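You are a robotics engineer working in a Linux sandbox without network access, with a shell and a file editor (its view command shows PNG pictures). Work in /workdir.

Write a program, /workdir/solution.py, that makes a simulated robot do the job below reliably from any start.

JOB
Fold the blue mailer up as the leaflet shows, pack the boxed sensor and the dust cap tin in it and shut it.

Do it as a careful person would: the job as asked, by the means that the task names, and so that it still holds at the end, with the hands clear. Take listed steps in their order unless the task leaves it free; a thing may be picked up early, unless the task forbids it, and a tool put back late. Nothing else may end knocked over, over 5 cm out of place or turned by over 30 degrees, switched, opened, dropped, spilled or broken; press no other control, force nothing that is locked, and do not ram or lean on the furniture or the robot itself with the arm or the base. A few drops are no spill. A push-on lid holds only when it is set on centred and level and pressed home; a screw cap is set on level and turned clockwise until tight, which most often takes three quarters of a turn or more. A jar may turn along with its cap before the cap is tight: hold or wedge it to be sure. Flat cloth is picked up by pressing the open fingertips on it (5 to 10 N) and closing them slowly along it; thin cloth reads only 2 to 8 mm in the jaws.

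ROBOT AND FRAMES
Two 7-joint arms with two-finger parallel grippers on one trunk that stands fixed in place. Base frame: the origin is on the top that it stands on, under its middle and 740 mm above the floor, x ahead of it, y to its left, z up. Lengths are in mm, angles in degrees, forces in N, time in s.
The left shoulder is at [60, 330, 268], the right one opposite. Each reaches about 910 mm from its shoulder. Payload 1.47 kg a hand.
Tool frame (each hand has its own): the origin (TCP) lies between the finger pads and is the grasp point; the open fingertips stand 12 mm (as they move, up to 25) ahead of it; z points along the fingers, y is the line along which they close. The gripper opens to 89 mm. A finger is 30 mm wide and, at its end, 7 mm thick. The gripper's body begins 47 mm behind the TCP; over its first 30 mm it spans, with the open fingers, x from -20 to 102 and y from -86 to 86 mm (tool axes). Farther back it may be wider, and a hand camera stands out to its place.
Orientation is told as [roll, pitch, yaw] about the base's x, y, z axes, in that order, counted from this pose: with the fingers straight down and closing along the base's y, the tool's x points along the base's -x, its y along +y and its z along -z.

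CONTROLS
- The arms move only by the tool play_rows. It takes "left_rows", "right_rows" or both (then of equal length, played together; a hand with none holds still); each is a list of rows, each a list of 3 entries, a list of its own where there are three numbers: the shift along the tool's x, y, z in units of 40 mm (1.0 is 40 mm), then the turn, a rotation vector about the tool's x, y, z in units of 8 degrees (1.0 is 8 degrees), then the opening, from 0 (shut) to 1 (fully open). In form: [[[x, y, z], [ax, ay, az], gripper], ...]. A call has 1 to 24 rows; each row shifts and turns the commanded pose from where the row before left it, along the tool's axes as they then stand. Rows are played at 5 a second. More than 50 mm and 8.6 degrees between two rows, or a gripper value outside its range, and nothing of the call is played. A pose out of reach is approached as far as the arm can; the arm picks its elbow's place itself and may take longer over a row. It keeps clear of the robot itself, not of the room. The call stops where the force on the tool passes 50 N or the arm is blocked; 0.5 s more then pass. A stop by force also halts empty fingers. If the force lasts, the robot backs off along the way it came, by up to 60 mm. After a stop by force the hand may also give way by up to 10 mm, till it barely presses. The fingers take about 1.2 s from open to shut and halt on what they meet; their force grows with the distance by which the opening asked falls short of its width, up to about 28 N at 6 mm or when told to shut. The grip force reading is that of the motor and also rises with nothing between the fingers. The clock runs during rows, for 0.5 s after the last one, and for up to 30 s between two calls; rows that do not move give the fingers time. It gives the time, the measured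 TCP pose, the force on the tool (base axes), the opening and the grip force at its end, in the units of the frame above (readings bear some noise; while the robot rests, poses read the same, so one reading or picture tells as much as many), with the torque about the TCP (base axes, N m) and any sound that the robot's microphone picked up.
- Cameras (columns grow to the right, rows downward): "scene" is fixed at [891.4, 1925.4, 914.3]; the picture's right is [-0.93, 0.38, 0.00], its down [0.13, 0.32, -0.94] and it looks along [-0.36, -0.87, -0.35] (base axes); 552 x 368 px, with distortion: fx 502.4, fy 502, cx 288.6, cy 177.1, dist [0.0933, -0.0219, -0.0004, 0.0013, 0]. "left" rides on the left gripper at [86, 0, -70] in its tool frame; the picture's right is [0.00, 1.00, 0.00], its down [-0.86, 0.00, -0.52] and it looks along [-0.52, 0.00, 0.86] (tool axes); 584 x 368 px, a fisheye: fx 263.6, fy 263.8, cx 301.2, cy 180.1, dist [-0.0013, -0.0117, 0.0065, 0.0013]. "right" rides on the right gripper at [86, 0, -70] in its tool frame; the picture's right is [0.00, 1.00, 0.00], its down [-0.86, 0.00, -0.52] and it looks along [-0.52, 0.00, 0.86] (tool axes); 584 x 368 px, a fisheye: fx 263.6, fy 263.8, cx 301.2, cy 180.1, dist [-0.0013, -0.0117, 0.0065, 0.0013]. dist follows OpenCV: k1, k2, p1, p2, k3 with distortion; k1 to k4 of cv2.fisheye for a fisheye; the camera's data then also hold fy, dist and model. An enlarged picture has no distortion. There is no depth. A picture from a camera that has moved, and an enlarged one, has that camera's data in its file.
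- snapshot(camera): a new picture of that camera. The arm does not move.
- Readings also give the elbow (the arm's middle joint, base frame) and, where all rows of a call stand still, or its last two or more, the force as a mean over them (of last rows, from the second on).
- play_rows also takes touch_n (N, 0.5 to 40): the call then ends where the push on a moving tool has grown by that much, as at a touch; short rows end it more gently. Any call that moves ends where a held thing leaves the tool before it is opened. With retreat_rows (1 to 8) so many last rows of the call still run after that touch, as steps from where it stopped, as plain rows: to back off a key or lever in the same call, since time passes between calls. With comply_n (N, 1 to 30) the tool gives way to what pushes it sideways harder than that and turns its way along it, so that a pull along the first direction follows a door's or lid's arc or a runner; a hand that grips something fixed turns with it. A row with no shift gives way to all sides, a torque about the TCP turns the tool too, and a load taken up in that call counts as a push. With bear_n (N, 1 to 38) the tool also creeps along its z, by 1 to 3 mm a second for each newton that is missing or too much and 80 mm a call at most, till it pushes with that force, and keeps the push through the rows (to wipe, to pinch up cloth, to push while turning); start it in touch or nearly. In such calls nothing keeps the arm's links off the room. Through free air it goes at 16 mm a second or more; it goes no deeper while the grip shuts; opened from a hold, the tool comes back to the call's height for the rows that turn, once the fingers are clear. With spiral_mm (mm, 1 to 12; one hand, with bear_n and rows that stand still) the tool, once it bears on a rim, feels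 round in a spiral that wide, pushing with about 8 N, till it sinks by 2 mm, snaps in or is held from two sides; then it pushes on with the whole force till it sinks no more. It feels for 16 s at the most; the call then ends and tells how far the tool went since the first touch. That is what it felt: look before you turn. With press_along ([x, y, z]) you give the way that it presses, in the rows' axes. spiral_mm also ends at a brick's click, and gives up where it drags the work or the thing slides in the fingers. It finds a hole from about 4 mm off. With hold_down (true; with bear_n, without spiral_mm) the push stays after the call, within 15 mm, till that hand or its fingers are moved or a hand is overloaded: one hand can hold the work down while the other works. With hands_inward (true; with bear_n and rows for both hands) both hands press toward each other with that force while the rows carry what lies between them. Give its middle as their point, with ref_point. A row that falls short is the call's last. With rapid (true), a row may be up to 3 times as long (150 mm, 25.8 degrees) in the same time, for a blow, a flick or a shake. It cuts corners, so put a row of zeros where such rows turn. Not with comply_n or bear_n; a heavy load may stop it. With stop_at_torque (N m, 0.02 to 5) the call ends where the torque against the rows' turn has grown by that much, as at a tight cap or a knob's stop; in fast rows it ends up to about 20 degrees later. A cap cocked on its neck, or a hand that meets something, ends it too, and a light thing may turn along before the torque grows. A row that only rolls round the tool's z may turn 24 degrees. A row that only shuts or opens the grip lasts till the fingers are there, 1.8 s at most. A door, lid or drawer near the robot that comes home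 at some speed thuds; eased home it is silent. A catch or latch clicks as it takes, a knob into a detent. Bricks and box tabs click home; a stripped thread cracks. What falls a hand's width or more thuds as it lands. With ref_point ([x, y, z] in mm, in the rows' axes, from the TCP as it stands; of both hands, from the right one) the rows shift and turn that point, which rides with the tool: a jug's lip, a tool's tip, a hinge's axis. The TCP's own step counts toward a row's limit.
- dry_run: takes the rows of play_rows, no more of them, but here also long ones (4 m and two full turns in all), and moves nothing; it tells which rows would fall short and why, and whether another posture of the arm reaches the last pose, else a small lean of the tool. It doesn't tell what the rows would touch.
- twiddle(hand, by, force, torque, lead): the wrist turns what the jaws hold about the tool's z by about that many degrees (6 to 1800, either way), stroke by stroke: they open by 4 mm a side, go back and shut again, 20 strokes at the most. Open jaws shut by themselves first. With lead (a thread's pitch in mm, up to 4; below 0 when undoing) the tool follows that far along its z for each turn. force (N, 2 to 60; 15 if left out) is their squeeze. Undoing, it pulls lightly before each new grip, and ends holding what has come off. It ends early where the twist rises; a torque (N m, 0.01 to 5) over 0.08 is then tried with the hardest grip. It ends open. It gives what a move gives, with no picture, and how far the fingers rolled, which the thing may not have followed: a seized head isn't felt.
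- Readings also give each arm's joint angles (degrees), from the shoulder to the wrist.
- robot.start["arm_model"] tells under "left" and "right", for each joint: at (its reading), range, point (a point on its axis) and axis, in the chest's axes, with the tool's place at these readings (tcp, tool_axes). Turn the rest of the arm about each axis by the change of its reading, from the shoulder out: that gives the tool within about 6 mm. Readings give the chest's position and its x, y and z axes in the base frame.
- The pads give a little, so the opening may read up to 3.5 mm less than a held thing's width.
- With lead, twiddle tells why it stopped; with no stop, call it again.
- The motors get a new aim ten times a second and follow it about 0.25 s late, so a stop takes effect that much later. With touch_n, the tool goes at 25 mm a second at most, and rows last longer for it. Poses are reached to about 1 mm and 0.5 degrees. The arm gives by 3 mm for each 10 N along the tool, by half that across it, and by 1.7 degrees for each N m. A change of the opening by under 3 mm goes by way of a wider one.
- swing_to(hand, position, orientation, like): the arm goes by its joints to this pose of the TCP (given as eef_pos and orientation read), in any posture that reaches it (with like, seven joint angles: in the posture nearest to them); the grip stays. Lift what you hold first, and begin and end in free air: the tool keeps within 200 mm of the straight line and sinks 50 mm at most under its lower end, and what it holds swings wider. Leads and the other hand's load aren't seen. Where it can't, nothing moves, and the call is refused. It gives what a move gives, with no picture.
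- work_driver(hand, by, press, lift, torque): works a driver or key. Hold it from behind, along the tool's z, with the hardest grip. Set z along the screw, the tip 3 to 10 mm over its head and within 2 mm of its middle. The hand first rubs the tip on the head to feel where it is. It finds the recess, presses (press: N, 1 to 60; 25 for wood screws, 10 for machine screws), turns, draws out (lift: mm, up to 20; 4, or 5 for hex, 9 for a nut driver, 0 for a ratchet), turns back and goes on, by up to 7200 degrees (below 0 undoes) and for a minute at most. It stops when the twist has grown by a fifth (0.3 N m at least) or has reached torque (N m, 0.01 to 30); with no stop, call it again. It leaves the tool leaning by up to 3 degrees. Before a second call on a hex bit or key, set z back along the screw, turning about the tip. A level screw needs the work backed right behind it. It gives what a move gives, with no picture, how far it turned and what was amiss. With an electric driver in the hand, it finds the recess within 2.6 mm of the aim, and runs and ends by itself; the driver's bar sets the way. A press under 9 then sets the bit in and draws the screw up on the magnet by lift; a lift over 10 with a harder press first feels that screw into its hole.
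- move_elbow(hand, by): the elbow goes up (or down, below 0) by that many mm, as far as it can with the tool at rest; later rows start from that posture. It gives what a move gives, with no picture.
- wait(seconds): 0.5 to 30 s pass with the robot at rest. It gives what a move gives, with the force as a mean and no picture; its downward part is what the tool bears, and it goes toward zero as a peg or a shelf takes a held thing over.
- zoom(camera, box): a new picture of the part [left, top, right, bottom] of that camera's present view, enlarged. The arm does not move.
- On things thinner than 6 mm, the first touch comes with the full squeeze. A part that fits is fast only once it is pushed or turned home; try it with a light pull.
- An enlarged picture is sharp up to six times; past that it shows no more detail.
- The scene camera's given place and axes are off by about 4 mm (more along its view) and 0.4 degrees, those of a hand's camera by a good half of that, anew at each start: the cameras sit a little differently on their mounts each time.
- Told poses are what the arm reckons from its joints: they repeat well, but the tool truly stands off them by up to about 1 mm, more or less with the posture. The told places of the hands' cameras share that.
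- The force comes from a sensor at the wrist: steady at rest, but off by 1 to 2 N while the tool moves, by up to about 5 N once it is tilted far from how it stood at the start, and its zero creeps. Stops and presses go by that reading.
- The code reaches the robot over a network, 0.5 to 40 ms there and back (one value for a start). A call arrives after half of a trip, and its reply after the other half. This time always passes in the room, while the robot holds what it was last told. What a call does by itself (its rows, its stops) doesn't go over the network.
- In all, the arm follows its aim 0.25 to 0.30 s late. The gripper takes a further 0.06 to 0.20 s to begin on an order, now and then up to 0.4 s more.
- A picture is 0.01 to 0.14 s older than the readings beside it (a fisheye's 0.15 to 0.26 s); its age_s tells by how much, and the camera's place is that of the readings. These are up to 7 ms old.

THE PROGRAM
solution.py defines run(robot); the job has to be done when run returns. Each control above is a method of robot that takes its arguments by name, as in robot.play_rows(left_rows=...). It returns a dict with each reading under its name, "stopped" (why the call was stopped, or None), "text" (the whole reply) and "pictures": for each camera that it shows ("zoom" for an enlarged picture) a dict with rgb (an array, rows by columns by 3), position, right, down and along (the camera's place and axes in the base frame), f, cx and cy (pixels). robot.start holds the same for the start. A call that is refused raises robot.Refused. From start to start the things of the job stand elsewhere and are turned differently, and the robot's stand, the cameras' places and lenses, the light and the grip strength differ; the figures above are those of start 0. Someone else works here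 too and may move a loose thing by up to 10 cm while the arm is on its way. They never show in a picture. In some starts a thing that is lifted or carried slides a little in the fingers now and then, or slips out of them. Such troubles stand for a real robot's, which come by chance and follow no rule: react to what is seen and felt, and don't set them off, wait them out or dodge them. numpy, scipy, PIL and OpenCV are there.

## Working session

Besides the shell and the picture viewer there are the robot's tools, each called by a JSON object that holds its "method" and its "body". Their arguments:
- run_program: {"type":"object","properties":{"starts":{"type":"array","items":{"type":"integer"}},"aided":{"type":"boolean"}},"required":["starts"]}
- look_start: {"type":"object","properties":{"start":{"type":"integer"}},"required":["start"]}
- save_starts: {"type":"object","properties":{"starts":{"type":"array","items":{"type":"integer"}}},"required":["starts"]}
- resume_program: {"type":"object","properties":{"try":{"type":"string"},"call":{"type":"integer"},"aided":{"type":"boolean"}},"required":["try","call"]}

Start 0 reads:
t: 0.0
left_eef_pos: [389.9, 39.0, 307.3]
left_orientation: [0.0, 0.0, 0.0]
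left_force: [0.0, 0.0, 0.0]
left_torque: [0.0, 0.0, 0.0]
left_finger_gap: 88.8
left_grasp_force: 0.1
left_joint angles: [40.5, -7.7, 0.8, 112.3, 0.1, 75.4, -138.7]
left_elbow: [69.0, 321.1, 565.1]
right_eef_pos: [431.5, -403.9, 264.9]
right_orientation: [0.0, 0.0, 0.0]
right_force: [0.0, 0.0, 0.0]
right_torque: [0.0, 0.0, 0.0]
right_finger_gap: 88.8
right_grasp_force: 0.1
right_joint angles: [-59.0, -25.9, 40.8, 129.3, 17.5, 71.7, 153.3]
right_elbow: [42.2, -233.1, 549.2]
chest position: [-0.0, 0.2, 268.0]
chest axes: [[1.0, 0.0, 0.0], [0.0, 1.0, 0.0], [0.0, 0.0, 1.0]]
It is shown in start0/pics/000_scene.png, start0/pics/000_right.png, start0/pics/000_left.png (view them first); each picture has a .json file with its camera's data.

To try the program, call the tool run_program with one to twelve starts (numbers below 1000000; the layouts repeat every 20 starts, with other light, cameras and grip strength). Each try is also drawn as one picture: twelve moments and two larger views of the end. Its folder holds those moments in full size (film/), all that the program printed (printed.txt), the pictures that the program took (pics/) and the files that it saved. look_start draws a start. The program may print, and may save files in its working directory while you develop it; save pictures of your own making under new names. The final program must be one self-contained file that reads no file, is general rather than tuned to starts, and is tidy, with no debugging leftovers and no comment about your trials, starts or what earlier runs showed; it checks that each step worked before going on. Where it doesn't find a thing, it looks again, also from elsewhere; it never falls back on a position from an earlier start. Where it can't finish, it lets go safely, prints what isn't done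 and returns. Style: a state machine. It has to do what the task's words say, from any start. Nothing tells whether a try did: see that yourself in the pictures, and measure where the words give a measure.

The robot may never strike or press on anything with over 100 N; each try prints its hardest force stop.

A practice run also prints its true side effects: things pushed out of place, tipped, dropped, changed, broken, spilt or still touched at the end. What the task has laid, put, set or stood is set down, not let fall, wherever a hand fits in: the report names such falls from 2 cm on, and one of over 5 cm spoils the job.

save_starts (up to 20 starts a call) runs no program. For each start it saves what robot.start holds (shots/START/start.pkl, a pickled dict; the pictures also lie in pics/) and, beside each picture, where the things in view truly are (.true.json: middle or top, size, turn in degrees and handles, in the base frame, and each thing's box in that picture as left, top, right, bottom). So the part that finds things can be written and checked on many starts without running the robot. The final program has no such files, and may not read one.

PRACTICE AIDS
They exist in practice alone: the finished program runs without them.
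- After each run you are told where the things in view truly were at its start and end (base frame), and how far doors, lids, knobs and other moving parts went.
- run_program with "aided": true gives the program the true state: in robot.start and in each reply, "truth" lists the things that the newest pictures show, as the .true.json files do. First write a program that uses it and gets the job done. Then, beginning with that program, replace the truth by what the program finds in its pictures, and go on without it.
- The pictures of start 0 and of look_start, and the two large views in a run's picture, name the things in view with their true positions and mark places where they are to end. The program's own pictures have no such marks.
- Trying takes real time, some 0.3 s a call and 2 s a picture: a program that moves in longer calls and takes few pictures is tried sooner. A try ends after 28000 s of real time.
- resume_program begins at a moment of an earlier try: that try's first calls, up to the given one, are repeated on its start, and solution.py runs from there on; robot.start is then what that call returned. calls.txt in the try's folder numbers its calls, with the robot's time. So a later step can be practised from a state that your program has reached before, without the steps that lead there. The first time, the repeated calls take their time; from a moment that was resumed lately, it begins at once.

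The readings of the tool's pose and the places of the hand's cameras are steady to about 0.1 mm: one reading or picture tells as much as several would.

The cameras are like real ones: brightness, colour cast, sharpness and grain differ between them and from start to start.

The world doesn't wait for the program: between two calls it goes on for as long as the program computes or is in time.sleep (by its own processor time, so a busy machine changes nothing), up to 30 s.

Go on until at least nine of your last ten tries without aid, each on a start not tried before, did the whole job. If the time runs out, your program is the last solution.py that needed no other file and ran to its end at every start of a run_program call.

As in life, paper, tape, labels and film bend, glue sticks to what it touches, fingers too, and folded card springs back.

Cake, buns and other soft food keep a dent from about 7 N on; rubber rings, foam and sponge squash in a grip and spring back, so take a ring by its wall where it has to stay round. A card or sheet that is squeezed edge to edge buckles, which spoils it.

```bash
cd /workdir; ls -laR . | head -50; cat start0/pics/*.json; nproc; free -g; python3 --version
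```

```text
.:
total 16
drwxr-xr-x  4 agent agent 4096 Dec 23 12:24 .
drwxr-xr-x 22 root  root  4096 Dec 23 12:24 ..
drwxr-xr-x  2 agent agent 4096 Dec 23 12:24 pics
drwxr-xr-x  3 agent agent 4096 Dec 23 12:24 start0

./pics:
total 8
drwxr-xr-x 2 agent agent 4096 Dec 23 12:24 .
drwxr-xr-x 4 agent agent 4096 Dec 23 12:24 ..

./start0:
total 12
drwxr-xr-x 3 agent agent 4096 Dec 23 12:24 .
drwxr-xr-x 4 agent agent 4096 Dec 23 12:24 ..
drwxr-xr-x 2 agent agent 4096 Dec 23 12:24 pics

./start0/pics:
total 848
drwxr-xr-x 2 agent agent   4096 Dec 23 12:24 .
drwxr-xr-x 3 agent agent   4096 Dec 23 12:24 ..
-rw-r--r-- 1 agent agent    269 Jan  1  1970 000_left.json
-rw-r--r-- 1 agent agent 246015 Jan  1  1970 000_left.png
-rw-r--r-- 1 agent agent    269 Jan  1  1970 000_right.json
-rw-r--r-- 1 agent agent 287247 Jan  1  1970 000_right.png
-rw-r--r-- 1 agent agent    275 Jan  1  1970 000_scene.json
-rw-r--r-- 1 agent agent 304542 Jan  1  1970 000_scene.png
{"position": [303.4, 40.2, 377.9], "right": [-0.0001, 1.0, -0.0004], "down": [0.8564, 0.0002, 0.5164], "along": [0.5164, -0.0003, -0.8564], "f": 263.6, "cx": 301.2, "cy": 180.1, "fy": 263.8, "dist": [-0.0013, -0.0117, 0.0065, 0.0013], "model": "fisheye", "age_s": 0.25}{"position": [346.7, -403.5, 334.9], "right": [0.0002, 1.0, -0.0002], "down": [0.8562, -0.0, 0.5167], "along": [0.5167, -0.0003, -0.8562], "f": 263.6, "cx": 301.2, "cy": 180.1, "fy": 263.8, "dist": [-0.0013, -0.0117, 0.0065, 0.0013], "model": "fisheye", "age_s": 0.248}{"position": [891.4, 1925.4, 914.3], "right": [-0.9252, 0.3795, 0.0], "down": [0.1322, 0.3222, -0.9374], "along": [-0.3558, -0.8673, -0.3482], "f": 502.4, "cx": 288.6, "cy": 177.1, "fy": 502.0, "dist": [0.0933, -0.0219, -0.0004, 0.0013, 0], "model": "radial", "age_s": 0.041}2
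               total        used        free      shared  buff/cache   available
Mem:               3           0           3           0           0           3
Swap:              0           0           0
Python 3.13.15
```

View /workdir/start0/pics/000_scene.png

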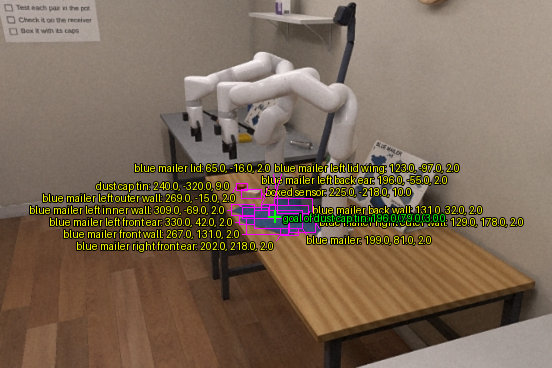

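View /workdir/start0/pics/000_right.png

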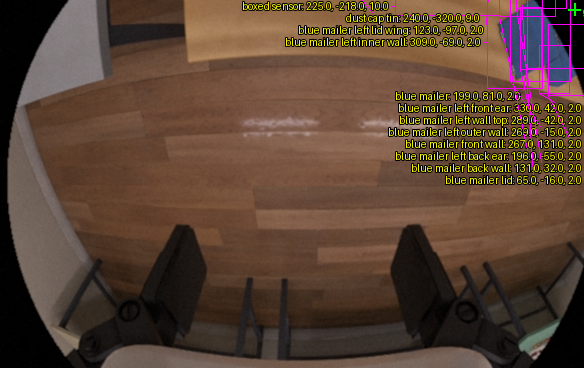

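View /workdir/start0/pics/000_left.png

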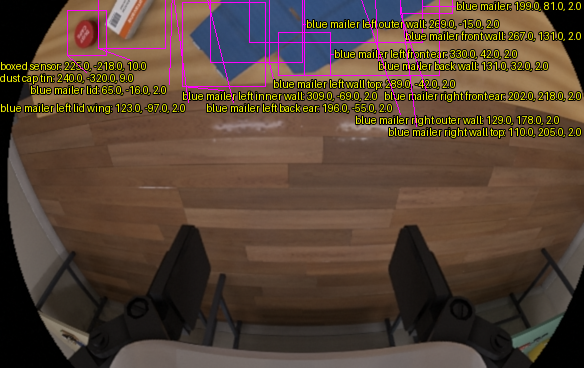

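{"method": "save_starts", "body": {"starts": [0,1,2,3,4,5,6,7,8,9,10,11,12,13,14,15,16,17,18,19]}}

```text
shots/0: start.pkl, pics/000_scene.true.json, pics/000_right.true.json, pics/000_left.true.json
shots/1: start.pkl, pics/000_scene.true.json, pics/000_right.true.json, pics/000_left.true.json
shots/2: start.pkl, pics/000_scene.true.json, pics/000_right.true.json, pics/000_left.true.json
shots/3: start.pkl, pics/000_scene.true.json, pics/000_right.true.json, pics/000_left.true.json
shots/4: start.pkl, pics/000_scene.true.json, pics/000_right.true.json, pics/000_left.true.json
shots/5: start.pkl, pics/000_scene.true.json, pics/000_right.true.json, pics/000_left.true.json
shots/6: start.pkl, pics/000_scene.true.json, pics/000_right.true.json, pics/000_left.true.json
shots/7: start.pkl, pics/000_scene.true.json, pics/000_right.true.json, pics/000_left.true.json
shots/8: start.pkl, pics/000_scene.true.json, pics/000_right.true.json, pics/000_left.true.json
shots/9: start.pkl, pics/000_scene.true.json, pics/000_right.true.json, pics/000_left.true.json
shots/10: start.pkl, pics/000_scene.true.json, pics/000_right.true.json, pics/000_left.true.json
shots/11: start.pkl, pics/000_scene.true.json, pics/000_right.true.json, pics/000_left.true.json
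shots/12: start.pkl, pics/000_scene.true.json, pics/000_right.true.json, pics/000_left.true.json
shots/13: start.pkl, pics/000_scene.true.json, pics/000_right.true.json, pics/000_left.true.json
shots/14: start.pkl, pics/000_scene.true.json, pics/000_right.true.json, pics/000_left.true.json
shots/15: start.pkl, pics/000_scene.true.json, pics/000_right.true.json, pics/000_left.true.json
shots/16: start.pkl, pics/000_scene.true.json, pics/000_right.true.json, pics/000_left.true.json
shots/17: start.pkl, pics/000_scene.true.json, pics/000_right.true.json, pics/000_left.true.json
shots/18: start.pkl, pics/000_scene.true.json, pics/000_right.true.json, pics/000_left.true.json
shots/19: start.pkl, pics/000_scene.true.json, pics/000_right.true.json, pics/000_left.true.json
```

```bash
cd /workdir; ls -R shots/0; cat shots/0/pics/000_scene.true.json; echo; python3 -c "
import pickle
s=pickle.load(open('shots/0/start.pkl','rb'))
for k,v in s.items():
    if k=='pictures':
        for c,p in v.items(): print(c,{a:(b if a!='rgb' else b.shape) for a,b in p.items()})
    else: print(k,':',v)
"; pip list 2>/dev/null
```

```text
shots/0:
pics
start.pkl

shots/0/pics:
000_left.json
000_left.png
000_left.true.json
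000_right.json
000_right.png
000_right.true.json
000_scene.json
000_scene.png
000_scene.true.json
{"time_s": 0.0, "things": [{"name": "blue mailer", "centre": [199.0, 81.0, 2.0], "size": [176.0, 107.0, 3.0], "yaw": 126.0, "tilt": 0, "foot_top_z": [0.0, 3.0], "box": [254, 210, 302, 228]}, {"name": "boxed sensor", "centre": [225.0, -218.0, 10.0], "size": [80.0, 52.0, 20.0], "yaw": -41.0, "tilt": 0, "foot_top_z": [0.0, 20.0], "box": [241, 189, 261, 198]}, {"name": "blue mailer inside", "top": [196.0, 79.0, 3.0], "size": [132.0, 80.0], "yaw": 126.0}, {"name": "dust cap tin", "centre": [240.0, -320.0, 9.0], "size": [50.0, 50.0, 17.0], "yaw": -59.0, "tilt": 0, "foot_top_z": [0.0, 17.0], "box": [236, 183, 247, 190]}, {"name": "blue mailer left front ear", "centre": [330.0, 42.0, 2.0], "handles": [[337.0, 26.0, 2.0]], "moves": "turns", "axis": [-0.81, -0.59, 0.0], "pivot": [318.0, 63.0, 2.0], "now": -0.0, "shut_open": [90.0, 0.0], "box": [239, 216, 254, 224]}, {"name": "blue mailer left wall top", "centre": [289.0, -42.0, 2.0], "moves": "turns", "axis": [-0.81, -0.59, 0.0], "pivot": [287.0, -39.0, 2.0], "now": 0.0, "shut_open": [90.0, 0.0]}, {"name": "blue mailer left outer wall", "centre": [269.0, -15.0, 2.0], "moves": "turns", "axis": [-0.81, -0.59, 0.0], "pivot": [251.0, 10.0, 2.0], "now": -0.0, "shut_open": [90.0, 0.0], "box": [242, 207, 268, 218]}, {"name": "blue mailer left inner wall", "centre": [309.0, -69.0, 2.0], "handles": [[322.0, -87.0, 2.0]], "moves": "turns", "axis": [-0.81, -0.59, 0.0], "pivot": [291.0, -45.0, 2.0], "now": 0.0, "shut_open": [90.0, 0.0], "box": [231, 204, 254, 215]}, {"name": "blue mailer front wall", "centre": [267.0, 131.0, 2.0], "moves": "turns", "axis": [0.59, -0.81, 0.0], "pivot": [243.0, 113.0, 2.0], "now": 0.0, "shut_open": [90.0, 0.0], "box":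 [246, 218, 288, 234]}, {"name": "blue mailer left back ear", "centre": [196.0, -55.0, 2.0], "handles": [[210.0, -67.0, 2.0]], "moves": "turns", "axis": [-0.81, -0.59, 0.0], "pivot": [181.0, -37.0, 2.0], "now": 0.0, "shut_open": [90.0, 0.0], "box": [261, 204, 275, 210]}, {"name": "blue mailer back wall", "centre": [131.0, 32.0, 2.0], "moves": "turns", "axis": [-0.59, 0.81, 0.0], "pivot": [156.0, 50.0, 2.0], "now": -0.0, "shut_open": [90.0, 0.0], "box": [269, 205, 308, 218]}, {"name": "blue mailer right front ear", "centre": [202.0, 218.0, 2.0], "handles": [[189.0, 230.0, 2.0]], "moves": "turns", "axis": [0.81, 0.59, 0.0], "pivot": [218.0, 200.0, 2.0], "now": -0.0, "shut_open": [90.0, 0.0], "box": [280, 228, 298, 235]}, {"name": "blue mailer right outer wall", "centre": [129.0, 178.0, 2.0], "moves": "turns", "axis": [0.81, 0.59, 0.0], "pivot": [147.0, 153.0, 2.0], "now": -0.0, "shut_open": [90.0, 0.0], "box": [289, 218, 315, 232]}, {"name": "blue mailer left lid wing", "centre": [123.0, -97.0, 2.0], "handles": [[127.0, -121.0, 2.0]], "moves": "turns", "axis": [-0.81, -0.59, 0.0], "pivot": [111.0, -78.0, 2.0], "now": 0.0, "shut_open": [90.0, 0.0], "box": [274, 198, 288, 205]}, {"name": "blue mailer right wall top", "centre": [110.0, 205.0, 2.0], "moves": "turns", "axis": [0.81, 0.59, 0.0], "pivot": [112.0, 202.0, 2.0], "now": 0.0, "shut_open": [90.0, 0.0]}, {"name": "blue mailer lid", "centre": [65.0, -16.0, 2.0], "moves": "turns", "axis": [-0.59, 0.81, 0.0], "pivot": [107.0, 14.0, 2.0], "now": -0.0, "shut_open": [90.0, 0.0], "box": [277, 198, 312, 213]}]}
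stopped : None
text : t: 0.0
left_eef_pos: [389.9, 39.0, 307.3]
left_orientation: [0.0, 0.0, 0.0]
left_force: [0.0, 0.0, 0.0]
left_torque: [0.0, 0.0, 0.0]
left_finger_gap: 88.8
left_grasp_force: 0.1
left_joint angles: [40.5, -7.7, 0.8, 112.3, 0.1, 75.4, -138.7]
left_elbow: [69.0, 321.1, 565.1]
right_eef_pos: [431.5, -403.9, 264.9]
right_orientation: [0.0, 0.0, 0.0]
right_force: [0.0, 0.0, 0.0]
right_torque: [0.0, 0.0, 0.0]
right_finger_gap: 88.8
right_grasp_force: 0.1
right_joint angles: [-59.0, -25.9, 40.8, 129.3, 17.5, 71.7, 153.3]
right_elbow: [42.2, -233.1, 549.2]
chest position: [-0.0, 0.2, 268.0]
chest axes: [[1.0, 0.0, 0.0], [0.0, 1.0, 0.0], [0.0, 0.0, 1.0]]
t : 0.0
left_eef_pos : [389.9, 39.0, 307.3]
left_orientation : [0.0, 0.0, 0.0]
left_force : [0.0, 0.0, 0.0]
left_torque : [0.0, 0.0, 0.0]
left_finger_gap : 88.8
left_grasp_force : 0.1
left_joint angles : [40.5, -7.7, 0.8, 112.3, 0.1, 75.4, -138.7]
left_elbow : [69.0, 321.1, 565.1]
right_eef_pos : [431.5, -403.9, 264.9]
right_orientation : [0.0, 0.0, 0.0]
right_force : [0.0, 0.0, 0.0]
right_torque : [0.0, 0.0, 0.0]
right_finger_gap : 88.8
right_grasp_force : 0.1
right_joint angles : [-59.0, -25.9, 40.8, 129.3, 17.5, 71.7, 153.3]
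right_elbow : [42.2, -233.1, 549.2]
chest position : [-0.0, 0.2, 268.0]
chest axes : [[1.0, 0.0, 0.0], [0.0, 1.0, 0.0], [0.0, 0.0, 1.0]]
scene {'position': array([ 891.4, 1925.4,  914.3]), 'right': array([-0.9252,  0.3795,  0.    ]), 'down': array([ 0.1322,  0.3222, -0.9374]), 'along': array([-0.3558, -0.8673, -0.3482]), 'f': 502.4, 'cx': 288.6, 'cy': 177.1, 'fy': 502.0, 'dist': array([ 0.0933, -0.0219, -0.0004,  0.0013,  0.    ]), 'model': 'radial', 'age_s': 0.041, 'rgb': (368, 552, 3)}
right {'position': array([ 346.7, -403.5,  334.9]), 'right': array([ 2.e-04,  1.e+00, -2.e-04]), 'down': array([ 0.8562, -0.    ,  0.5167]), 'along': array([ 5.167e-01, -3.000e-04, -8.562e-01]), 'f': 263.6, 'cx': 301.2, 'cy': 180.1, 'fy': 263.8, 'dist': array([-0.0013, -0.0117,  0.0065,  0.0013]), 'model': 'fisheye', 'age_s': 0.248, 'rgb': (368, 584, 3)}
left {'position': array([303.4,  40.2, 377.9]), 'right': array([-1.e-04,  1.e+00, -4.e-04]), 'down': array([8.564e-01, 2.000e-04, 5.164e-01]), 'along': array([ 5.164e-01, -3.000e-04, -8.564e-01]), 'f': 263.6, 'cx': 301.2, 'cy': 180.1, 'fy': 263.8, 'dist': array([-0.0013, -0.0117,  0.0065,  0.0013]), 'model': 'fisheye', 'age_s': 0.25, 'rgb': (368, 584, 3)}
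arm_model : {'left': {'at': [40.51, -7.69, 0.84, 112.29, 0.12, 75.36, -138.67], 'range': [[-175.0, 175.0], [-116.0, 118.0], [-175.0, 175.0], [-3.0, 181.0], [-175.0, 175.0], [-95.0, 178.0], [-175.0, 175.0]], 'point': [[60.0, 330.0, 0.0], [60.0, 330.0, 0.0], [30.2, 355.5, 290.4], [69.2, 321.1, 297.4], [332.8, 89.3, 286.1], [332.8, 89.3, 286.1], [389.9, 39.0, 189.1]], 'axis': [[0.0, 0.0, -1.0], [0.6496, 0.7603, 0.0], [0.1017, -0.0869, -0.991], [0.6606, 0.7507, 0.002], [-0.7268, 0.6389, 0.2521], [0.6602, 0.7511, -0.0001], [-0.0005, 0.0005, 1.0]], 'slides': [False, False, False, False, False, False, False], 'tcp': [390.0, 39.0, 39.3], 'tool_axes': [[-1.0, -0.0002, -0.0005], [-0.0002, 1.0, -0.0005], [0.0005, -0.0005, -1.0]]}, 'right': {'at': [-58.98, -25.86, 40.83, 129.27, 17.48, 71.65, 153.26], 'range': [[-175.0, 175.0], [-116.0, 118.0], [-175.0, 175.0], [-3.0, 181.0], [-175.0, 175.0], [-95.0, 178.0], [-175.0, 175.0]], 'point': [[60.0, -330.0, 0.0], [60.0, -330.0, 0.0], [-5.9, -220.5, 263.7], [42.0, -233.4, 281.0], [363.5, -369.5, 243.6], [363.5, -369.5, 243.6], [431.5, -403.8, 146.7]], 'axis': [[0.0, 0.0, 1.0], [0.857, 0.5154, 0.0], [-0.2248, 0.3738, 0.8999], [0.3452, 0.8941, -0.2852], [0.8477, -0.4275, -0.3141], [0.4503, 0.8929, 0.0], [0.0007, -0.0003, -1.0]], 'slides': [False, False, False, False, False, False, False], 'tcp': [431.6, -403.8, -3.1], 'tool_axes': [[-1.0, 0.0003, -0.0007], [0.0003, 1.0, -0.0003], [0.0007, -0.0003, -1.0]]}}
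```

```bash
cd /workdir; python3 -c "
import json,pickle
for i in range(20):
    th={}
    for c in ['scene','left','right']:
        for t in json.load(open(f'shots/{i}/pics/000_{c}.true.json'))['things']: th[t['name']]=t
    s=pickle.load(open(f'shots/{i}/start.pkl','rb'))
    print(i, 'L',s['left_eef_pos'],s['left_orientation'],'R',s['right_eef_pos'], 'scene',s['scene']['position'], len(th))
    for n,t in th.items():
        if 'size' in t: print('    ',n,t.get('centre',t.get('top')),t['size'],t['yaw'])
"
python3 -c "
from PIL import Image
import pickle
W=Image.new('RGB',(552*4,368*5))
for i in range(20):
    s=pickle.load(open(f'/workdir/shots/{i}/start.pkl','rb'))
    W.paste(Image.fromarray(s['scene']['rgb']),((i%4)*552,(i//4)*368))
W.save('/workdir/pics/all_scene.png')
"
```

```text
Traceback (most recent call last):
  File "<string>", line 8, in <module>
    print(i, 'L',s['left_eef_pos'],s['left_orientation'],'R',s['right_eef_pos'], 'scene',s['scene']['position'], len(th))
                                                                                         ~^^^^^^^^^
KeyError: 'scene'
Traceback (most recent call last):
  File "<string>", line 7, in <module>
    W.paste(Image.fromarray(s['scene']['rgb']),((i%4)*552,(i//4)*368))
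                            ~^^^^^^^^^
KeyError: 'scene'
```

View /workdir/pics/all_scene.png

```text
The path /workdir/pics/all_scene.png does not exist. Please provide a valid path.
```

```bash
cd /workdir; python3 -c "
import json,pickle
for i in range(20):
    th={}
    for c in ['scene','left','right']:
        for t in json.load(open(f'shots/{i}/pics/000_{c}.true.json'))['things']: th[t['name']]=t
    s=pickle.load(open(f'shots/{i}/start.pkl','rb'))
    print(i, 'L',s['left_eef_pos'],s['left_orientation'],'R',s['right_eef_pos'], 'scene',s['pictures']['scene']['position'], len(th), s['chest position'])
    for n,t in th.items():
        if 'size' in t: print('    ',n,t.get('centre',t.get('top')),t['size'],t['yaw'])
"
python3 -c "
from PIL import Image
import pickle
W=Image.new('RGB',(552*4,368*5))
for i in range(20):
    s=pickle.load(open(f'/workdir/shots/{i}/start.pkl','rb'))
    W.paste(Image.fromarray(s['pictures']['scene']['rgb']),((i%4)*552,(i//4)*368))
W.save('/workdir/pics/all_scene.png')
"
```

```text
0 L [389.9, 39.0, 307.3] [0.0, 0.0, 0.0] R [431.5, -403.9, 264.9] scene [ 891.4 1925.4  914.3] 16 [-0.0, 0.2, 268.0]
     blue mailer [199.0, 81.0, 2.0] [176.0, 107.0, 3.0] 126.0
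     boxed sensor [225.0, -218.0, 10.0] [80.0, 52.0, 20.0] -41.0
     blue mailer inside [196.0, 79.0, 3.0] [132.0, 80.0] 126.0
     dust cap tin [240.0, -320.0, 9.0] [50.0, 50.0, 17.0] -59.0
1 L [413.4, 372.0, 303.7] [-0.1, 0.0, 0.1] R [389.7, 32.7, 296.1] scene [ 714.7 -688.4  338. ] 16 [0.1, 0.1, 268.1]
     blue mailer [243.0, 254.0, 2.0] [176.0, 107.0, 3.0] -29.0
     boxed sensor [202.0, 22.0, 10.0] [80.0, 52.0, 20.0] -65.0
     blue mailer inside [245.0, 257.0, 3.0] [132.0, 80.0] -29.0
     dust cap tin [389.0, -189.0, 9.0] [50.0, 50.0, 17.0] -56.0
2 L [337.0, 396.3, 342.7] [0.1, -0.1, -0.1] R [506.8, -7.5, 280.1] scene [ 574.2 -535.8  630.7] 15 [-0.1, -0.1, 267.9]
     blue mailer [223.0, 203.0, 2.0] [176.0, 107.0, 3.0] 41.0
     boxed sensor [146.0, -41.0, 10.0] [80.0, 52.0, 20.0] 140.0
     blue mailer inside [221.0, 206.0, 3.0] [132.0, 80.0] 41.0
     dust cap tin [209.0, -164.0, 9.0] [50.0, 50.0, 17.0] -14.0
3 L [472.7, 465.0, 259.0] [0.0, 0.0, 0.0] R [462.8, -2.2, 339.8] scene [ 805.7 -459.5  360.3] 14 [0.1, 0.1, 268.0]
     blue mailer [244.0, 224.0, 2.0] [176.0, 107.0, 3.0] 113.0
     boxed sensor [118.0, -109.0, 10.0] [80.0, 52.0, 20.0] 110.0
     blue mailer inside [240.0, 222.0, 3.0] [132.0, 80.0] 113.0
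     dust cap tin [254.0, -135.0, 9.0] [50.0, 50.0, 17.0] 155.0
4 L [385.4, 69.3, 313.9] [0.0, 0.0, 0.0] R [384.7, -257.2, 281.9] scene [ 748.9 -685.6  330.4] 16 [-0.3, 0.0, 267.9]
     blue mailer [285.0, 76.0, 2.0] [176.0, 107.0, 3.0] 58.0
     boxed sensor [101.0, -189.0, 10.0] [80.0, 52.0, 20.0] 11.0
     blue mailer inside [281.0, 78.0, 3.0] [132.0, 80.0] 58.0
     dust cap tin [199.0, -334.0, 9.0] [50.0, 50.0, 17.0] -92.0
5 L [362.0, 149.5, 327.6] [0.0, 0.0, 0.0] R [466.0, -237.9, 239.0] scene [803.5 802.9 522.2] 16 [0.1, 0.2, 267.8]
     blue mailer [261.0, 89.0, 2.0] [176.0, 107.0, 3.0] 79.0
     boxed sensor [69.0, -140.0, 10.0] [80.0, 52.0, 20.0] -63.0
     blue mailer inside [258.0, 90.0, 3.0] [132.0, 80.0] 79.0
     dust cap tin [336.0, -177.0, 9.0] [50.0, 50.0, 17.0] 170.0
6 L [460.4, 276.4, 236.5] [0.0, 0.0, 0.0] R [365.4, -140.0, 335.5] scene [ 638.7 -712.5  428.1] 16 [-0.0, 0.0, 267.9]
     blue mailer [211.0, 130.0, 2.0] [176.0, 107.0, 3.0] 90.0
     boxed sensor [317.0, -60.0, 10.0] [80.0, 52.0, 20.0] 67.0
     blue mailer inside [207.0, 130.0, 3.0] [132.0, 80.0] 90.0
     dust cap tin [302.0, -199.0, 9.0] [50.0, 50.0, 17.0] 39.0
7 L [436.9, 421.3, 259.1] [0.0, 0.0, 0.0] R [456.6, -76.6, 274.1] scene [-9.700e+01  4.000e-01  7.864e+02] 16 [0.3, 0.0, 268.1]
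     blue mailer [326.0, 239.0, 2.0] [176.0, 107.0, 3.0] 129.0
     boxed sensor [319.0, -157.0, 10.0] [80.0, 52.0, 20.0] 97.0
     blue mailer inside [322.0, 236.0, 3.0] [132.0, 80.0] 129.0
     dust cap tin [347.0, 10.0, 9.0] [50.0, 50.0, 17.0] -101.0
8 L [369.1, 279.2, 332.4] [0.0, 0.0, 0.0] R [462.0, -24.4, 291.1] scene [ 425.9 -657.2  638.9] 16 [0.1, -0.1, 267.8]
     blue mailer [257.0, 184.0, 2.0] [176.0, 107.0, 3.0] 118.0
     boxed sensor [191.0, -59.0, 10.0] [80.0, 52.0, 20.0] 1.0
     blue mailer inside [253.0, 182.0, 3.0] [132.0, 80.0] 118.0
     dust cap tin [391.0, -120.0, 9.0] [50.0, 50.0, 17.0] 144.0
9 L [347.8, 179.9, 329.7] [0.0, 0.0, 0.0] R [377.5, -104.3, 337.3] scene [551.2 829.1 391.5] 16 [-0.2, 0.0, 267.9]
     blue mailer [229.0, 176.0, 2.0] [176.0, 107.0, 3.0] 104.0
     boxed sensor [134.0, -203.0, 10.0] [80.0, 52.0, 20.0] 99.0
     blue mailer inside [225.0, 175.0, 3.0] [132.0, 80.0] 104.0
     dust cap tin [237.0, -219.0, 9.0] [50.0, 50.0, 17.0] 64.0
10 L [460.7, -42.9, 268.4] [0.0, 0.0, 0.0] R [286.9, -441.5, 233.7] scene [ -47.1  181.6 1026.6] 16 [0.1, -0.0, 268.0]
     blue mailer [44.0, -161.0, 2.0] [176.0, 107.0, 3.0] -167.0
     boxed sensor [250.0, 42.0, 10.0] [80.0, 52.0, 20.0] -131.0
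     blue mailer inside [45.0, -165.0, 3.0] [132.0, 80.0] -167.0
     dust cap tin [65.0, 183.0, 9.0] [50.0, 50.0, 17.0] 28.0
     leaflet [459.0, -83.0, 133.0] [420.0, 193.0, 265.0] -101.0
11 L [389.6, 249.9, 325.5] [0.0, 0.0, 0.0] R [381.1, -91.0, 339.8] scene [1126.7  864.2  492.2] 16 [0.1, -0.1, 268.0]
     blue mailer [221.0, 192.0, 2.0] [176.0, 107.0, 3.0] 100.0
     boxed sensor [306.0, -237.0, 10.0] [80.0, 52.0, 20.0] -62.0
     blue mailer inside [217.0, 191.0, 3.0] [132.0, 80.0] 100.0
     dust cap tin [205.0, -197.0, 9.0] [50.0, 50.0, 17.0] 150.0
12 L [370.7, 523.1, 342.2] [0.0, 0.0, -0.1] R [462.4, 13.4, 332.1] scene [-98.   16.9 787.5] 15 [-0.1, 0.0, 268.1]
     blue mailer [272.0, 335.0, 2.0] [176.0, 107.0, 3.0] 100.0
     boxed sensor [227.0, -124.0, 10.0] [80.0, 52.0, 20.0] 170.0
     blue mailer inside [268.0, 334.0, 3.0] [132.0, 80.0] 100.0
     dust cap tin [258.0, -5.0, 9.0] [50.0, 50.0, 17.0] 157.0
13 L [364.0, 144.6, 308.9] [0.1, 0.0, -0.1] R [364.8, -142.7, 317.5] scene [ 928.6 -467.6 1520.3] 16 [-0.1, -0.1, 267.9]
     blue mailer [205.0, 85.0, 2.0] [176.0, 107.0, 3.0] 107.0
     boxed sensor [188.0, -208.0, 10.0] [80.0, 52.0, 20.0] 163.0
     blue mailer inside [202.0, 84.0, 3.0] [132.0, 80.0] 107.0
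     dust cap tin [101.0, -92.0, 11.0] [50.0, 50.0, 17.0] -47.0
14 L [342.0, 394.4, 341.2] [0.0, 0.1, 0.0] R [390.4, 33.5, 283.0] scene [ 427.  -554.7  727.9] 14 [0.1, -0.0, 268.0]
     blue mailer [147.0, 163.0, 2.0] [176.0, 107.0, 3.0] 59.0
     boxed sensor [189.0, -192.0, 10.0] [80.0, 52.0, 20.0] 147.0
     blue mailer inside [144.0, 165.0, 3.0] [132.0, 80.0] 59.0
     dust cap tin [99.0, 9.0, 12.0] [50.0, 50.0, 17.0] 115.0
15 L [438.6, 372.7, 321.2] [0.0, 0.0, 0.0] R [386.5, -60.9, 305.2] scene [1496.2 1071.1  624.9] 14 [-0.1, 0.1, 268.2]
     blue mailer [201.0, 207.0, 2.0] [176.0, 107.0, 3.0] 108.0
     boxed sensor [303.0, -236.0, 10.0] [80.0, 52.0, 20.0] -118.0
     blue mailer inside [197.0, 206.0, 3.0] [132.0, 80.0] 108.0
     dust cap tin [36.0, -161.0, 9.0] [50.0, 50.0, 17.0] 71.0
16 L [457.4, 388.8, 235.8] [0.0, 0.0, -0.1] R [388.1, -51.7, 302.5] scene [ 892.9 -525.1  356.8] 16 [0.1, -0.1, 268.0]
     blue mailer [284.0, 242.0, 2.0] [176.0, 107.0, 3.0] 88.0
     boxed sensor [309.0, -129.0, 10.0] [80.0, 52.0, 20.0] 92.0
     blue mailer inside [280.0, 242.0, 3.0] [132.0, 80.0] 88.0
     dust cap tin [371.0, -35.0, 9.0] [50.0, 50.0, 17.0] 134.0
17 L [422.4, 189.7, 265.5] [0.0, 0.0, 0.0] R [373.4, -118.2, 305.7] scene [607.6 790.5 351.8] 16 [0.1, -0.0, 268.0]
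     blue mailer [172.0, 144.0, 2.0] [176.0, 107.0, 3.0] 102.0
     boxed sensor [80.0, -102.0, 10.0] [80.0, 52.0, 20.0] -107.0
     blue mailer inside [168.0, 143.0, 3.0] [132.0, 80.0] 102.0
     dust cap tin [258.0, -228.0, 9.0] [50.0, 50.0, 17.0] 40.0
18 L [368.9, 279.7, 328.4] [0.1, 0.0, 0.0] R [508.4, -65.7, 267.0] scene [ 596.6 -708.2  377.7] 16 [0.1, -0.0, 268.1]
     blue mailer [216.0, 234.0, 2.0] [176.0, 107.0, 3.0] 89.0
     boxed sensor [260.0, -192.0, 10.0] [80.0, 52.0, 20.0] 95.0
     blue mailer inside [212.0, 235.0, 3.0] [132.0, 80.0] 89.0
     dust cap tin [285.0, -87.0, 9.0] [50.0, 50.0, 17.0] -70.0
19 L [457.8, 68.7, 243.2] [0.0, 0.0, 0.0] R [468.0, -473.7, 235.7] scene [  17.1  -77.5 1055.3] 15 [0.0, -0.1, 268.0]
     blue mailer [97.0, -155.0, 2.0] [176.0, 107.0, 3.0] -104.0
     boxed sensor [315.0, 148.0, 10.0] [80.0, 52.0, 20.0] 85.0
     blue mailer inside [101.0, -156.0, 3.0] [132.0, 80.0] -104.0
     dust cap tin [279.0, -5.0, 9.0] [50.0, 50.0, 17.0] -85.0
     leaflet [567.0, -88.0, 133.0] [420.0, 193.0, 265.0] -78.0
```

View /workdir/pics/all_scene.png

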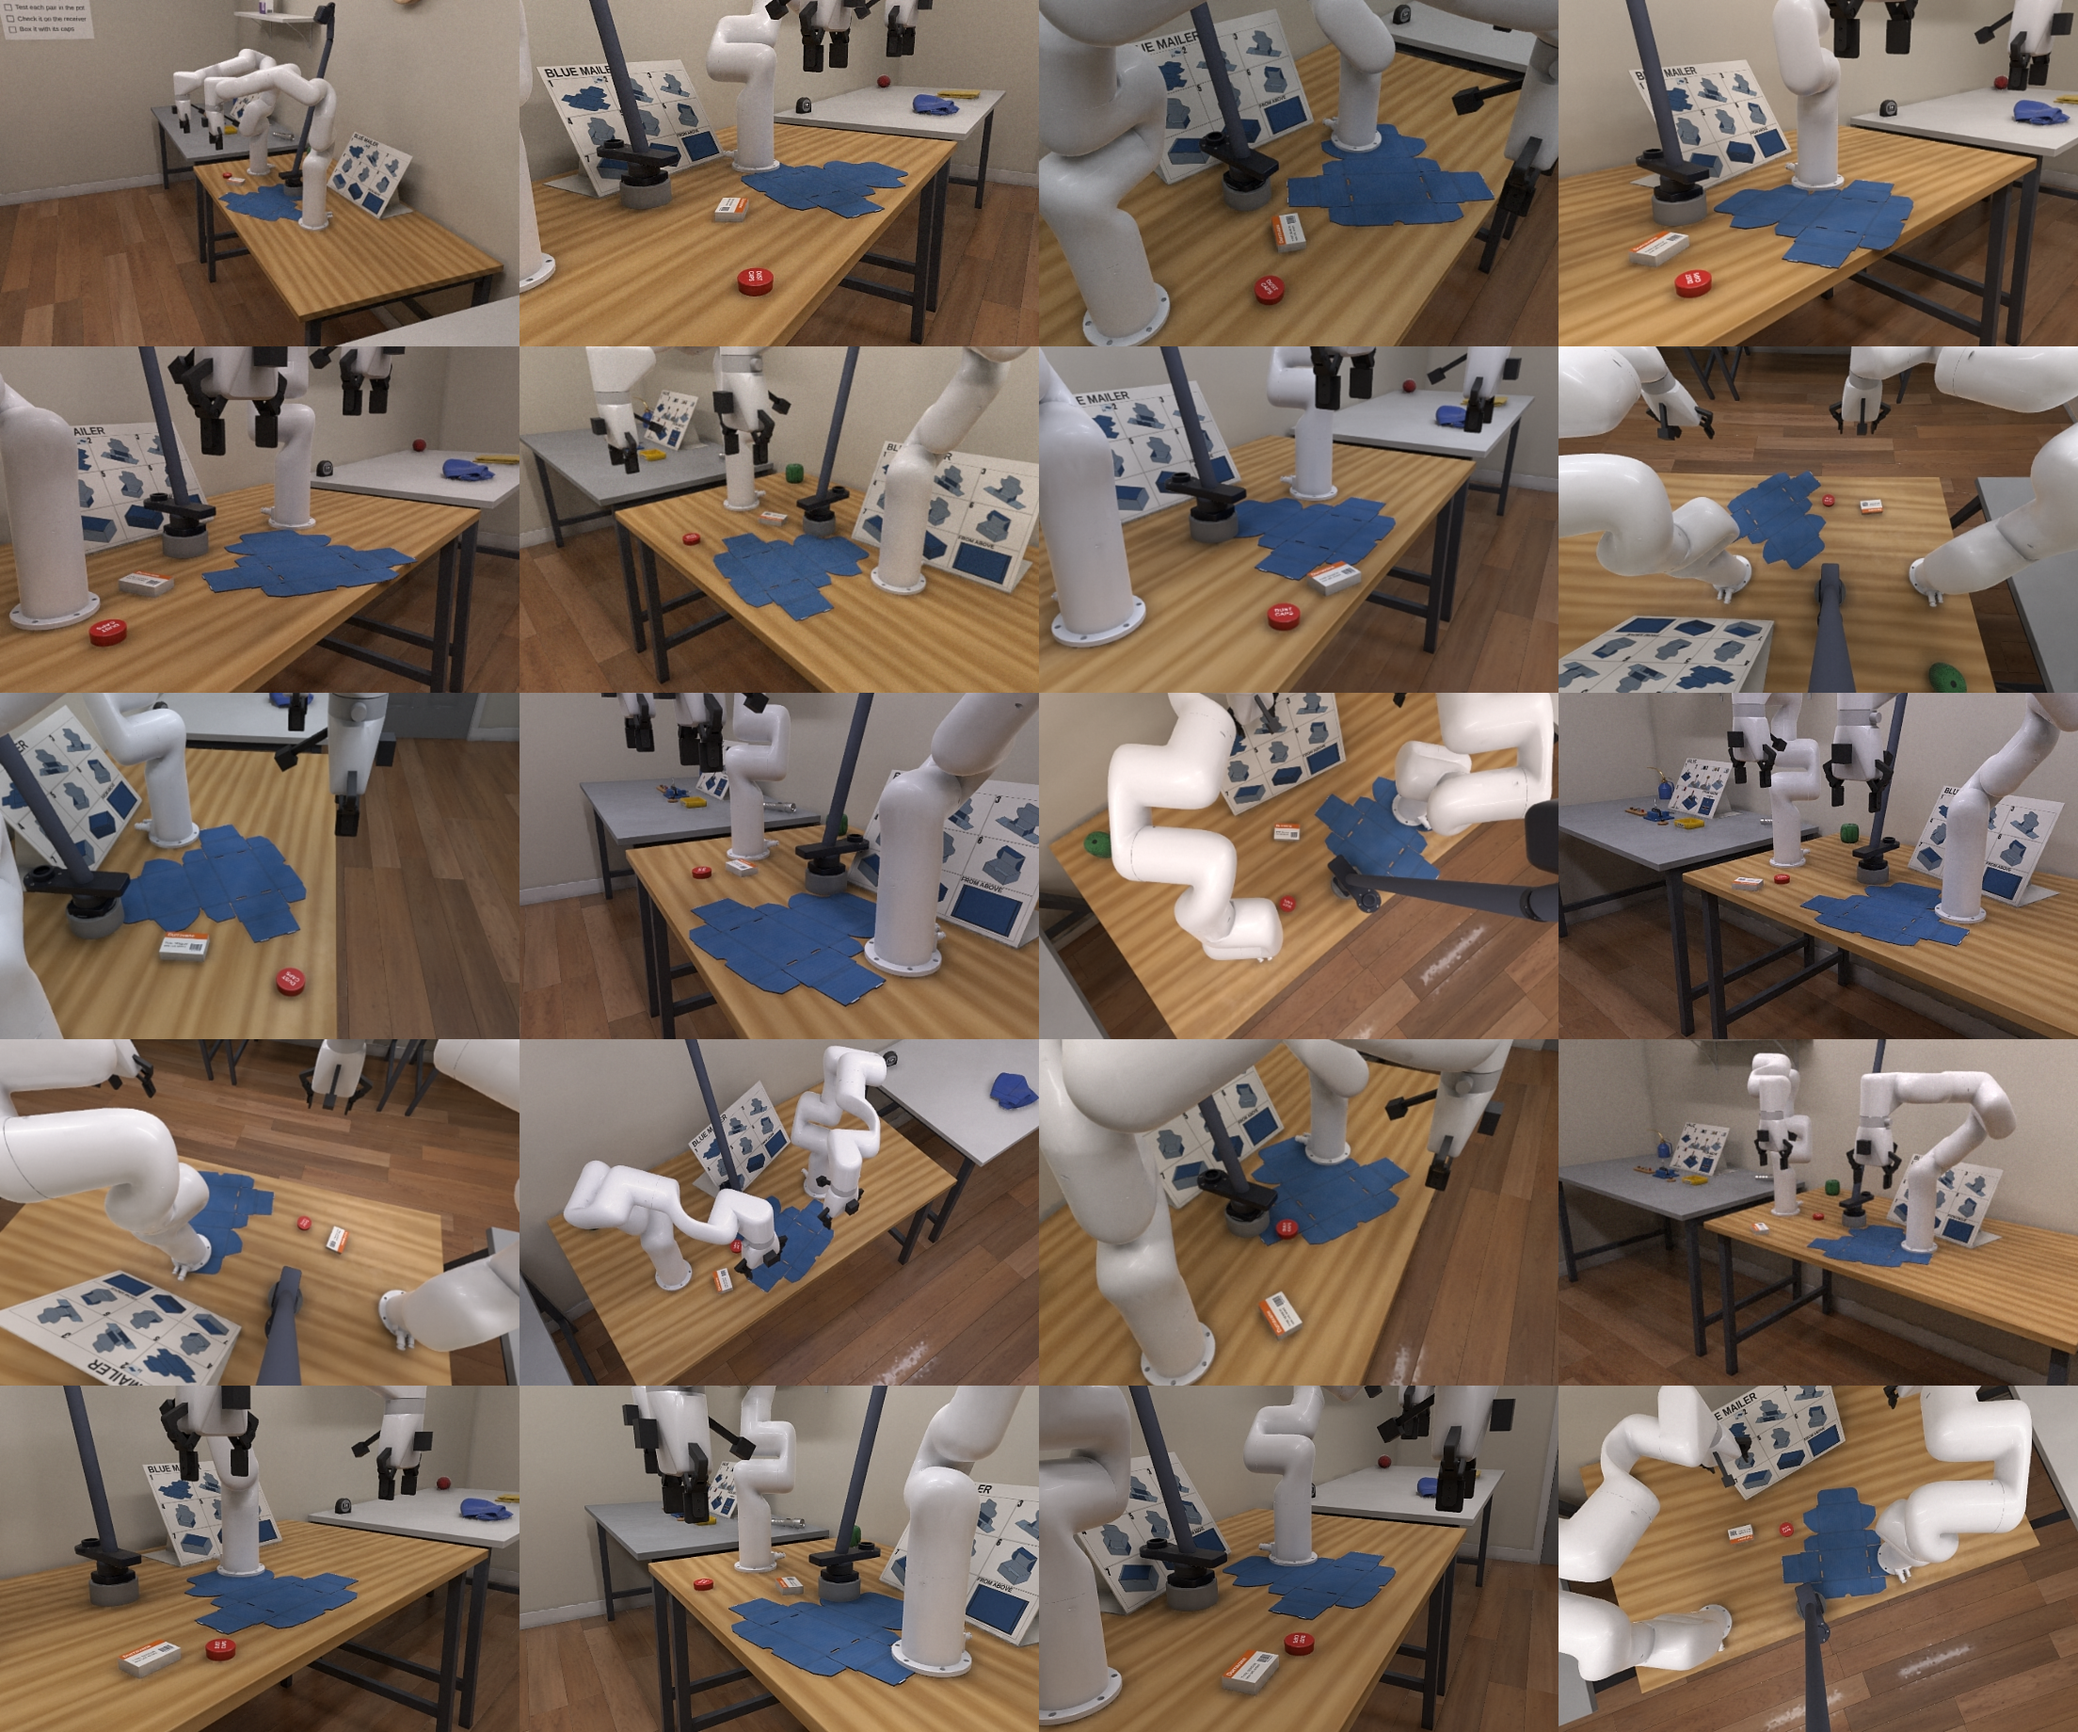

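```bash
cd /workdir; cat > solution.py <<'EOF'
import numpy as np
from PIL import Image
from scipy.spatial.transform import Rotation as Rot
def run(robot):
    print(robot.start['text'])
    r=robot.swing_to(hand='right',position=[330,-90,300],orientation=[0,-30,0])
    print(r['text'])
    r=robot.snapshot(camera='right')
    print(r['text'])
    print(r.keys())
    r=robot.zoom(camera='right',box=[150,20,450,220])
    print(r['text'])
    r=robot.zoom(camera='scene',box=[200,0,360,110])
    r=robot.swing_to(hand='right',position=[230,-155,260],orientation=[0,15,0])
    r=robot.snapshot(camera='right')
EOF
```

```text
(no output)
```

{"method": "run_program", "body": {"starts": [19], "aided": true}}

```text
start 19: the program ran to its end; ended at 8 s after 6 calls; force stops 0; side effects: none; picture: runs/002_start19/film.png
truly, at the start (base frame, mm): blue mailer middle [97.0, -155.0, 2.0], turned -104.0 degrees; boxed sensor middle [315.0, 148.0, 10.0], turned 85.0 degrees; blue mailer inside top [101.0, -156.0, 3.0], turned -104.0 degrees; dust cap tin middle [279.0, -5.0, 9.0], turned -85.0 degrees; leaflet middle [567.0, -88.0, 133.0], turned -78.0 degrees; blue mailer left lid wing middle [283.0, -100.0, 2.0], turned to 0.0 degrees (shut 90.0, open 0.0); blue mailer tuck flap middle [334.0, -216.0, 2.0], turned to -0.0 degrees (shut 90.0, open 0.0); blue mailer left back ear middle [204.0, -70.0, 2.0], turned to 0.0 degrees (shut 90.0, open 0.0); blue mailer right lid wing middle [234.0, -292.0, 2.0], turned to 0.0 degrees (shut 90.0, open 0.0); blue mailer left inner wall middle [143.0, 25.0, 2.0], turned to 0.0 degrees (shut 90.0, open 0.0); blue mailer left wall top middle [135.0, -7.0, 2.0], turned to 0.0 degrees (shut 90.0, open 0.0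); blue mailer lid middle [258.0, -196.0, 2.0], turned to -0.0 degrees (shut 90.0, open 0.0); blue mailer left outer wall middle [126.0, -40.0, 2.0], turned to -0.0 degrees (shut 90.0, open 0.0); blue mailer right back ear middle [150.0, -280.0, 2.0], turned to 0.0 degrees (shut 90.0, open 0.0); blue mailer back wall middle [178.0, -176.0, 2.0], turned to -0.0 degrees (shut 90.0, open 0.0)
truly, at the end (base frame, mm): blue mailer middle [97.0, -155.0, 2.0], turned -104.0 degrees; boxed sensor middle [315.0, 148.0, 10.0], turned 85.0 degrees; blue mailer inside top [101.0, -156.0, 3.0], turned -104.0 degrees; dust cap tin middle [279.0, -5.0, 9.0], turned -85.0 degrees; leaflet middle [567.0, -88.0, 133.0], turned -78.0 degrees; blue mailer lid middle [258.0, -196.0, 2.0], turned to -0.0 degrees (shut 90.0, open 0.0); blue mailer back wall middle [178.0, -176.0, 2.0], turned to -0.0 degrees (shut 90.0, open 0.0); blue mailer left lid wing middle [283.0, -100.0, 2.0], turned to 0.0 degrees (shut 90.0, open 0.0); blue mailer left back ear middle [204.0, -70.0, 2.0], turned to 0.0 degrees (shut 90.0, open 0.0); blue mailer tuck flap middle [334.0, -216.0, 2.0], turned to -0.0 degrees (shut 90.0, open 0.0); blue mailer right lid wing middle [234.0, -292.0, 2.0], turned to 0.0 degrees (shut 90.0, open 0.0); blue mailer right back ear middle [150.0, -280.0, 2.0], turned to 0.0 degrees (shut 90.0, open 0.0); blue mailer left outer wall middle [126.0, -40.0, 2.0], turned to -0.0 degrees (shut 90.0, open 0.0); blue mailer left wall top middle [135.0, -7.0, 2.0], turned to 0.0 degrees (shut 90.0, open 0.0); blue mailer right outer wall middle [67.0, -270.0, 2.0], turned to -0.0 degrees (shut 90.0, open 0.0); blue mailer left inner wall middle [143.0, 25.0, 2.0], turned to 0.0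 degrees (shut 90.0, open 0.0)
truly, parts that move: blue mailer left lid wing turns from 90 (shut) to 0 (open) degrees: 0 at the start, 0 to 0 on the way, 0 at the end; blue mailer tuck flap turns from 90 (shut) to 0 (open) degrees: -0 at the start, -0 to -0 on the way, -0 at the end; blue mailer left back ear turns from 90 (shut) to 0 (open) degrees: 0 at the start, 0 to 0 on the way, 0 at the end; blue mailer right lid wing turns from 90 (shut) to 0 (open) degrees: 0 at the start, 0 to 0 on the way, 0 at the end; blue mailer left inner wall turns from 90 (shut) to 0 (open) degrees: 0 at the start, 0 to 0 on the way, 0 at the end; blue mailer left wall top turns from 90 (shut) to 0 (open) degrees: 0 at the start, 0 to 0 on the way, 0 at the end; blue mailer lid turns from 90 (shut) to 0 (open) degrees: -0 at the start, -0 to -0 on the way, -0 at the end; blue mailer left outer wall turns from 90 (shut) to 0 (open) degrees: -0 at the start, -0 to -0 on the way, -0 at the end
t: 0.0
left_eef_pos: [457.8, 68.7, 243.2]
left_orientation: [0.0, 0.0, 0.0]
left_force: [0.0, 0.0, 0.0]
left_torque: [0.0, 0.0, 0.0]
left_finger_gap: 88.7
left_grasp_force: 0.2
left_joint angles: [28.5, 0.7, 4.9, 113.6, -0.1, 65.7, -146.6]
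left_elbow: [107.1, 299.9, 560.0]
right_eef_pos: [468.0, -473.7, 235.7]
right_orientation: [0.0, 0.0, 0.0]
right_force: [0.0, 0.0, 0.0]
right_torque: [0.0, 0.0, 0.0]
right_finger_gap: 88.7
right_grasp_force: 0.0
right_joint angles: [-61.9, -9.6, 40.4, 123.5, 6.9, 64.1, 155.0]
right_elbow: [86.3, -306.0, 564.1]
chest position: [0.0, -0.1, 268.0]
chest axes: [[1.0, 0.0004, 0.0], [-0.0004, 1.0, 0.0], [0.0, 0.0, 1.0]]
t: 6.0
left_eef_pos: [457.8, 68.8, 243.2]
left_orientation: [0.0, 0.0, 0.0]
left_force: [0.0, 0.1, 0.0]
left_torque: [-0.02, 0.0, 0.0]
left_finger_gap: 88.7
left_grasp_force: 0.1
left_joint angles: [28.5, 0.6, 4.9, 113.7, -0.1, 65.7, -146.6]
left_elbow: [107.1, 299.9, 560.0]
right_eef_pos: [329.5, -90.2, 300.1]
right_orientation: [0.1, -29.9, 0.0]
right_force: [0.1, -0.2, -0.1]
right_torque: [0.02, 0.01, 0.0]
right_finger_gap: 88.7
right_grasp_force: 0.1
right_joint angles: [53.2, -38.6, 1.0, 146.4, -28.0, 56.9, -113.6]
right_elbow: [-26.0, -442.9, 530.0]
chest position: [0.0, -0.1, 268.0]
chest axes: [[1.0, 0.0, 0.0], [0.0, 1.0, 0.0], [0.0, 0.0, 1.0]]
taken
dict_keys(['stopped', 'text', 'taken', 'truth', 'pictures'])
1.47 times; it has an f, cx and cy of its own
```

```bash
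cd /workdir; ls -R runs/002_start19; cat runs/002_start19/calls.txt
```

```text
runs/002_start19:
calls.txt
film
film.png
pics
printed.txt
solution.py

runs/002_start19/film:
00_0s.png
01_0s.png
02_0s.png
03_6s.png
04_6s.png
05_6s.png
06_6s.png
07_6s.png
08_6s.png
09_8s.png
10_8s.png
11_8s.png

runs/002_start19/pics:
000_left.json
000_left.png
000_right.json
000_right.png
000_scene.json
000_scene.png
003_right.json
003_right.png
004_zoom.json
004_zoom.png
005_zoom.json
005_zoom.png
007_right.json
007_right.png
1 6.0 s swing_to
2 6.1 s snapshot
3 6.1 s zoom
4 6.2 s zoom
5 7.5 s swing_to
6 7.6 s snapshot
```

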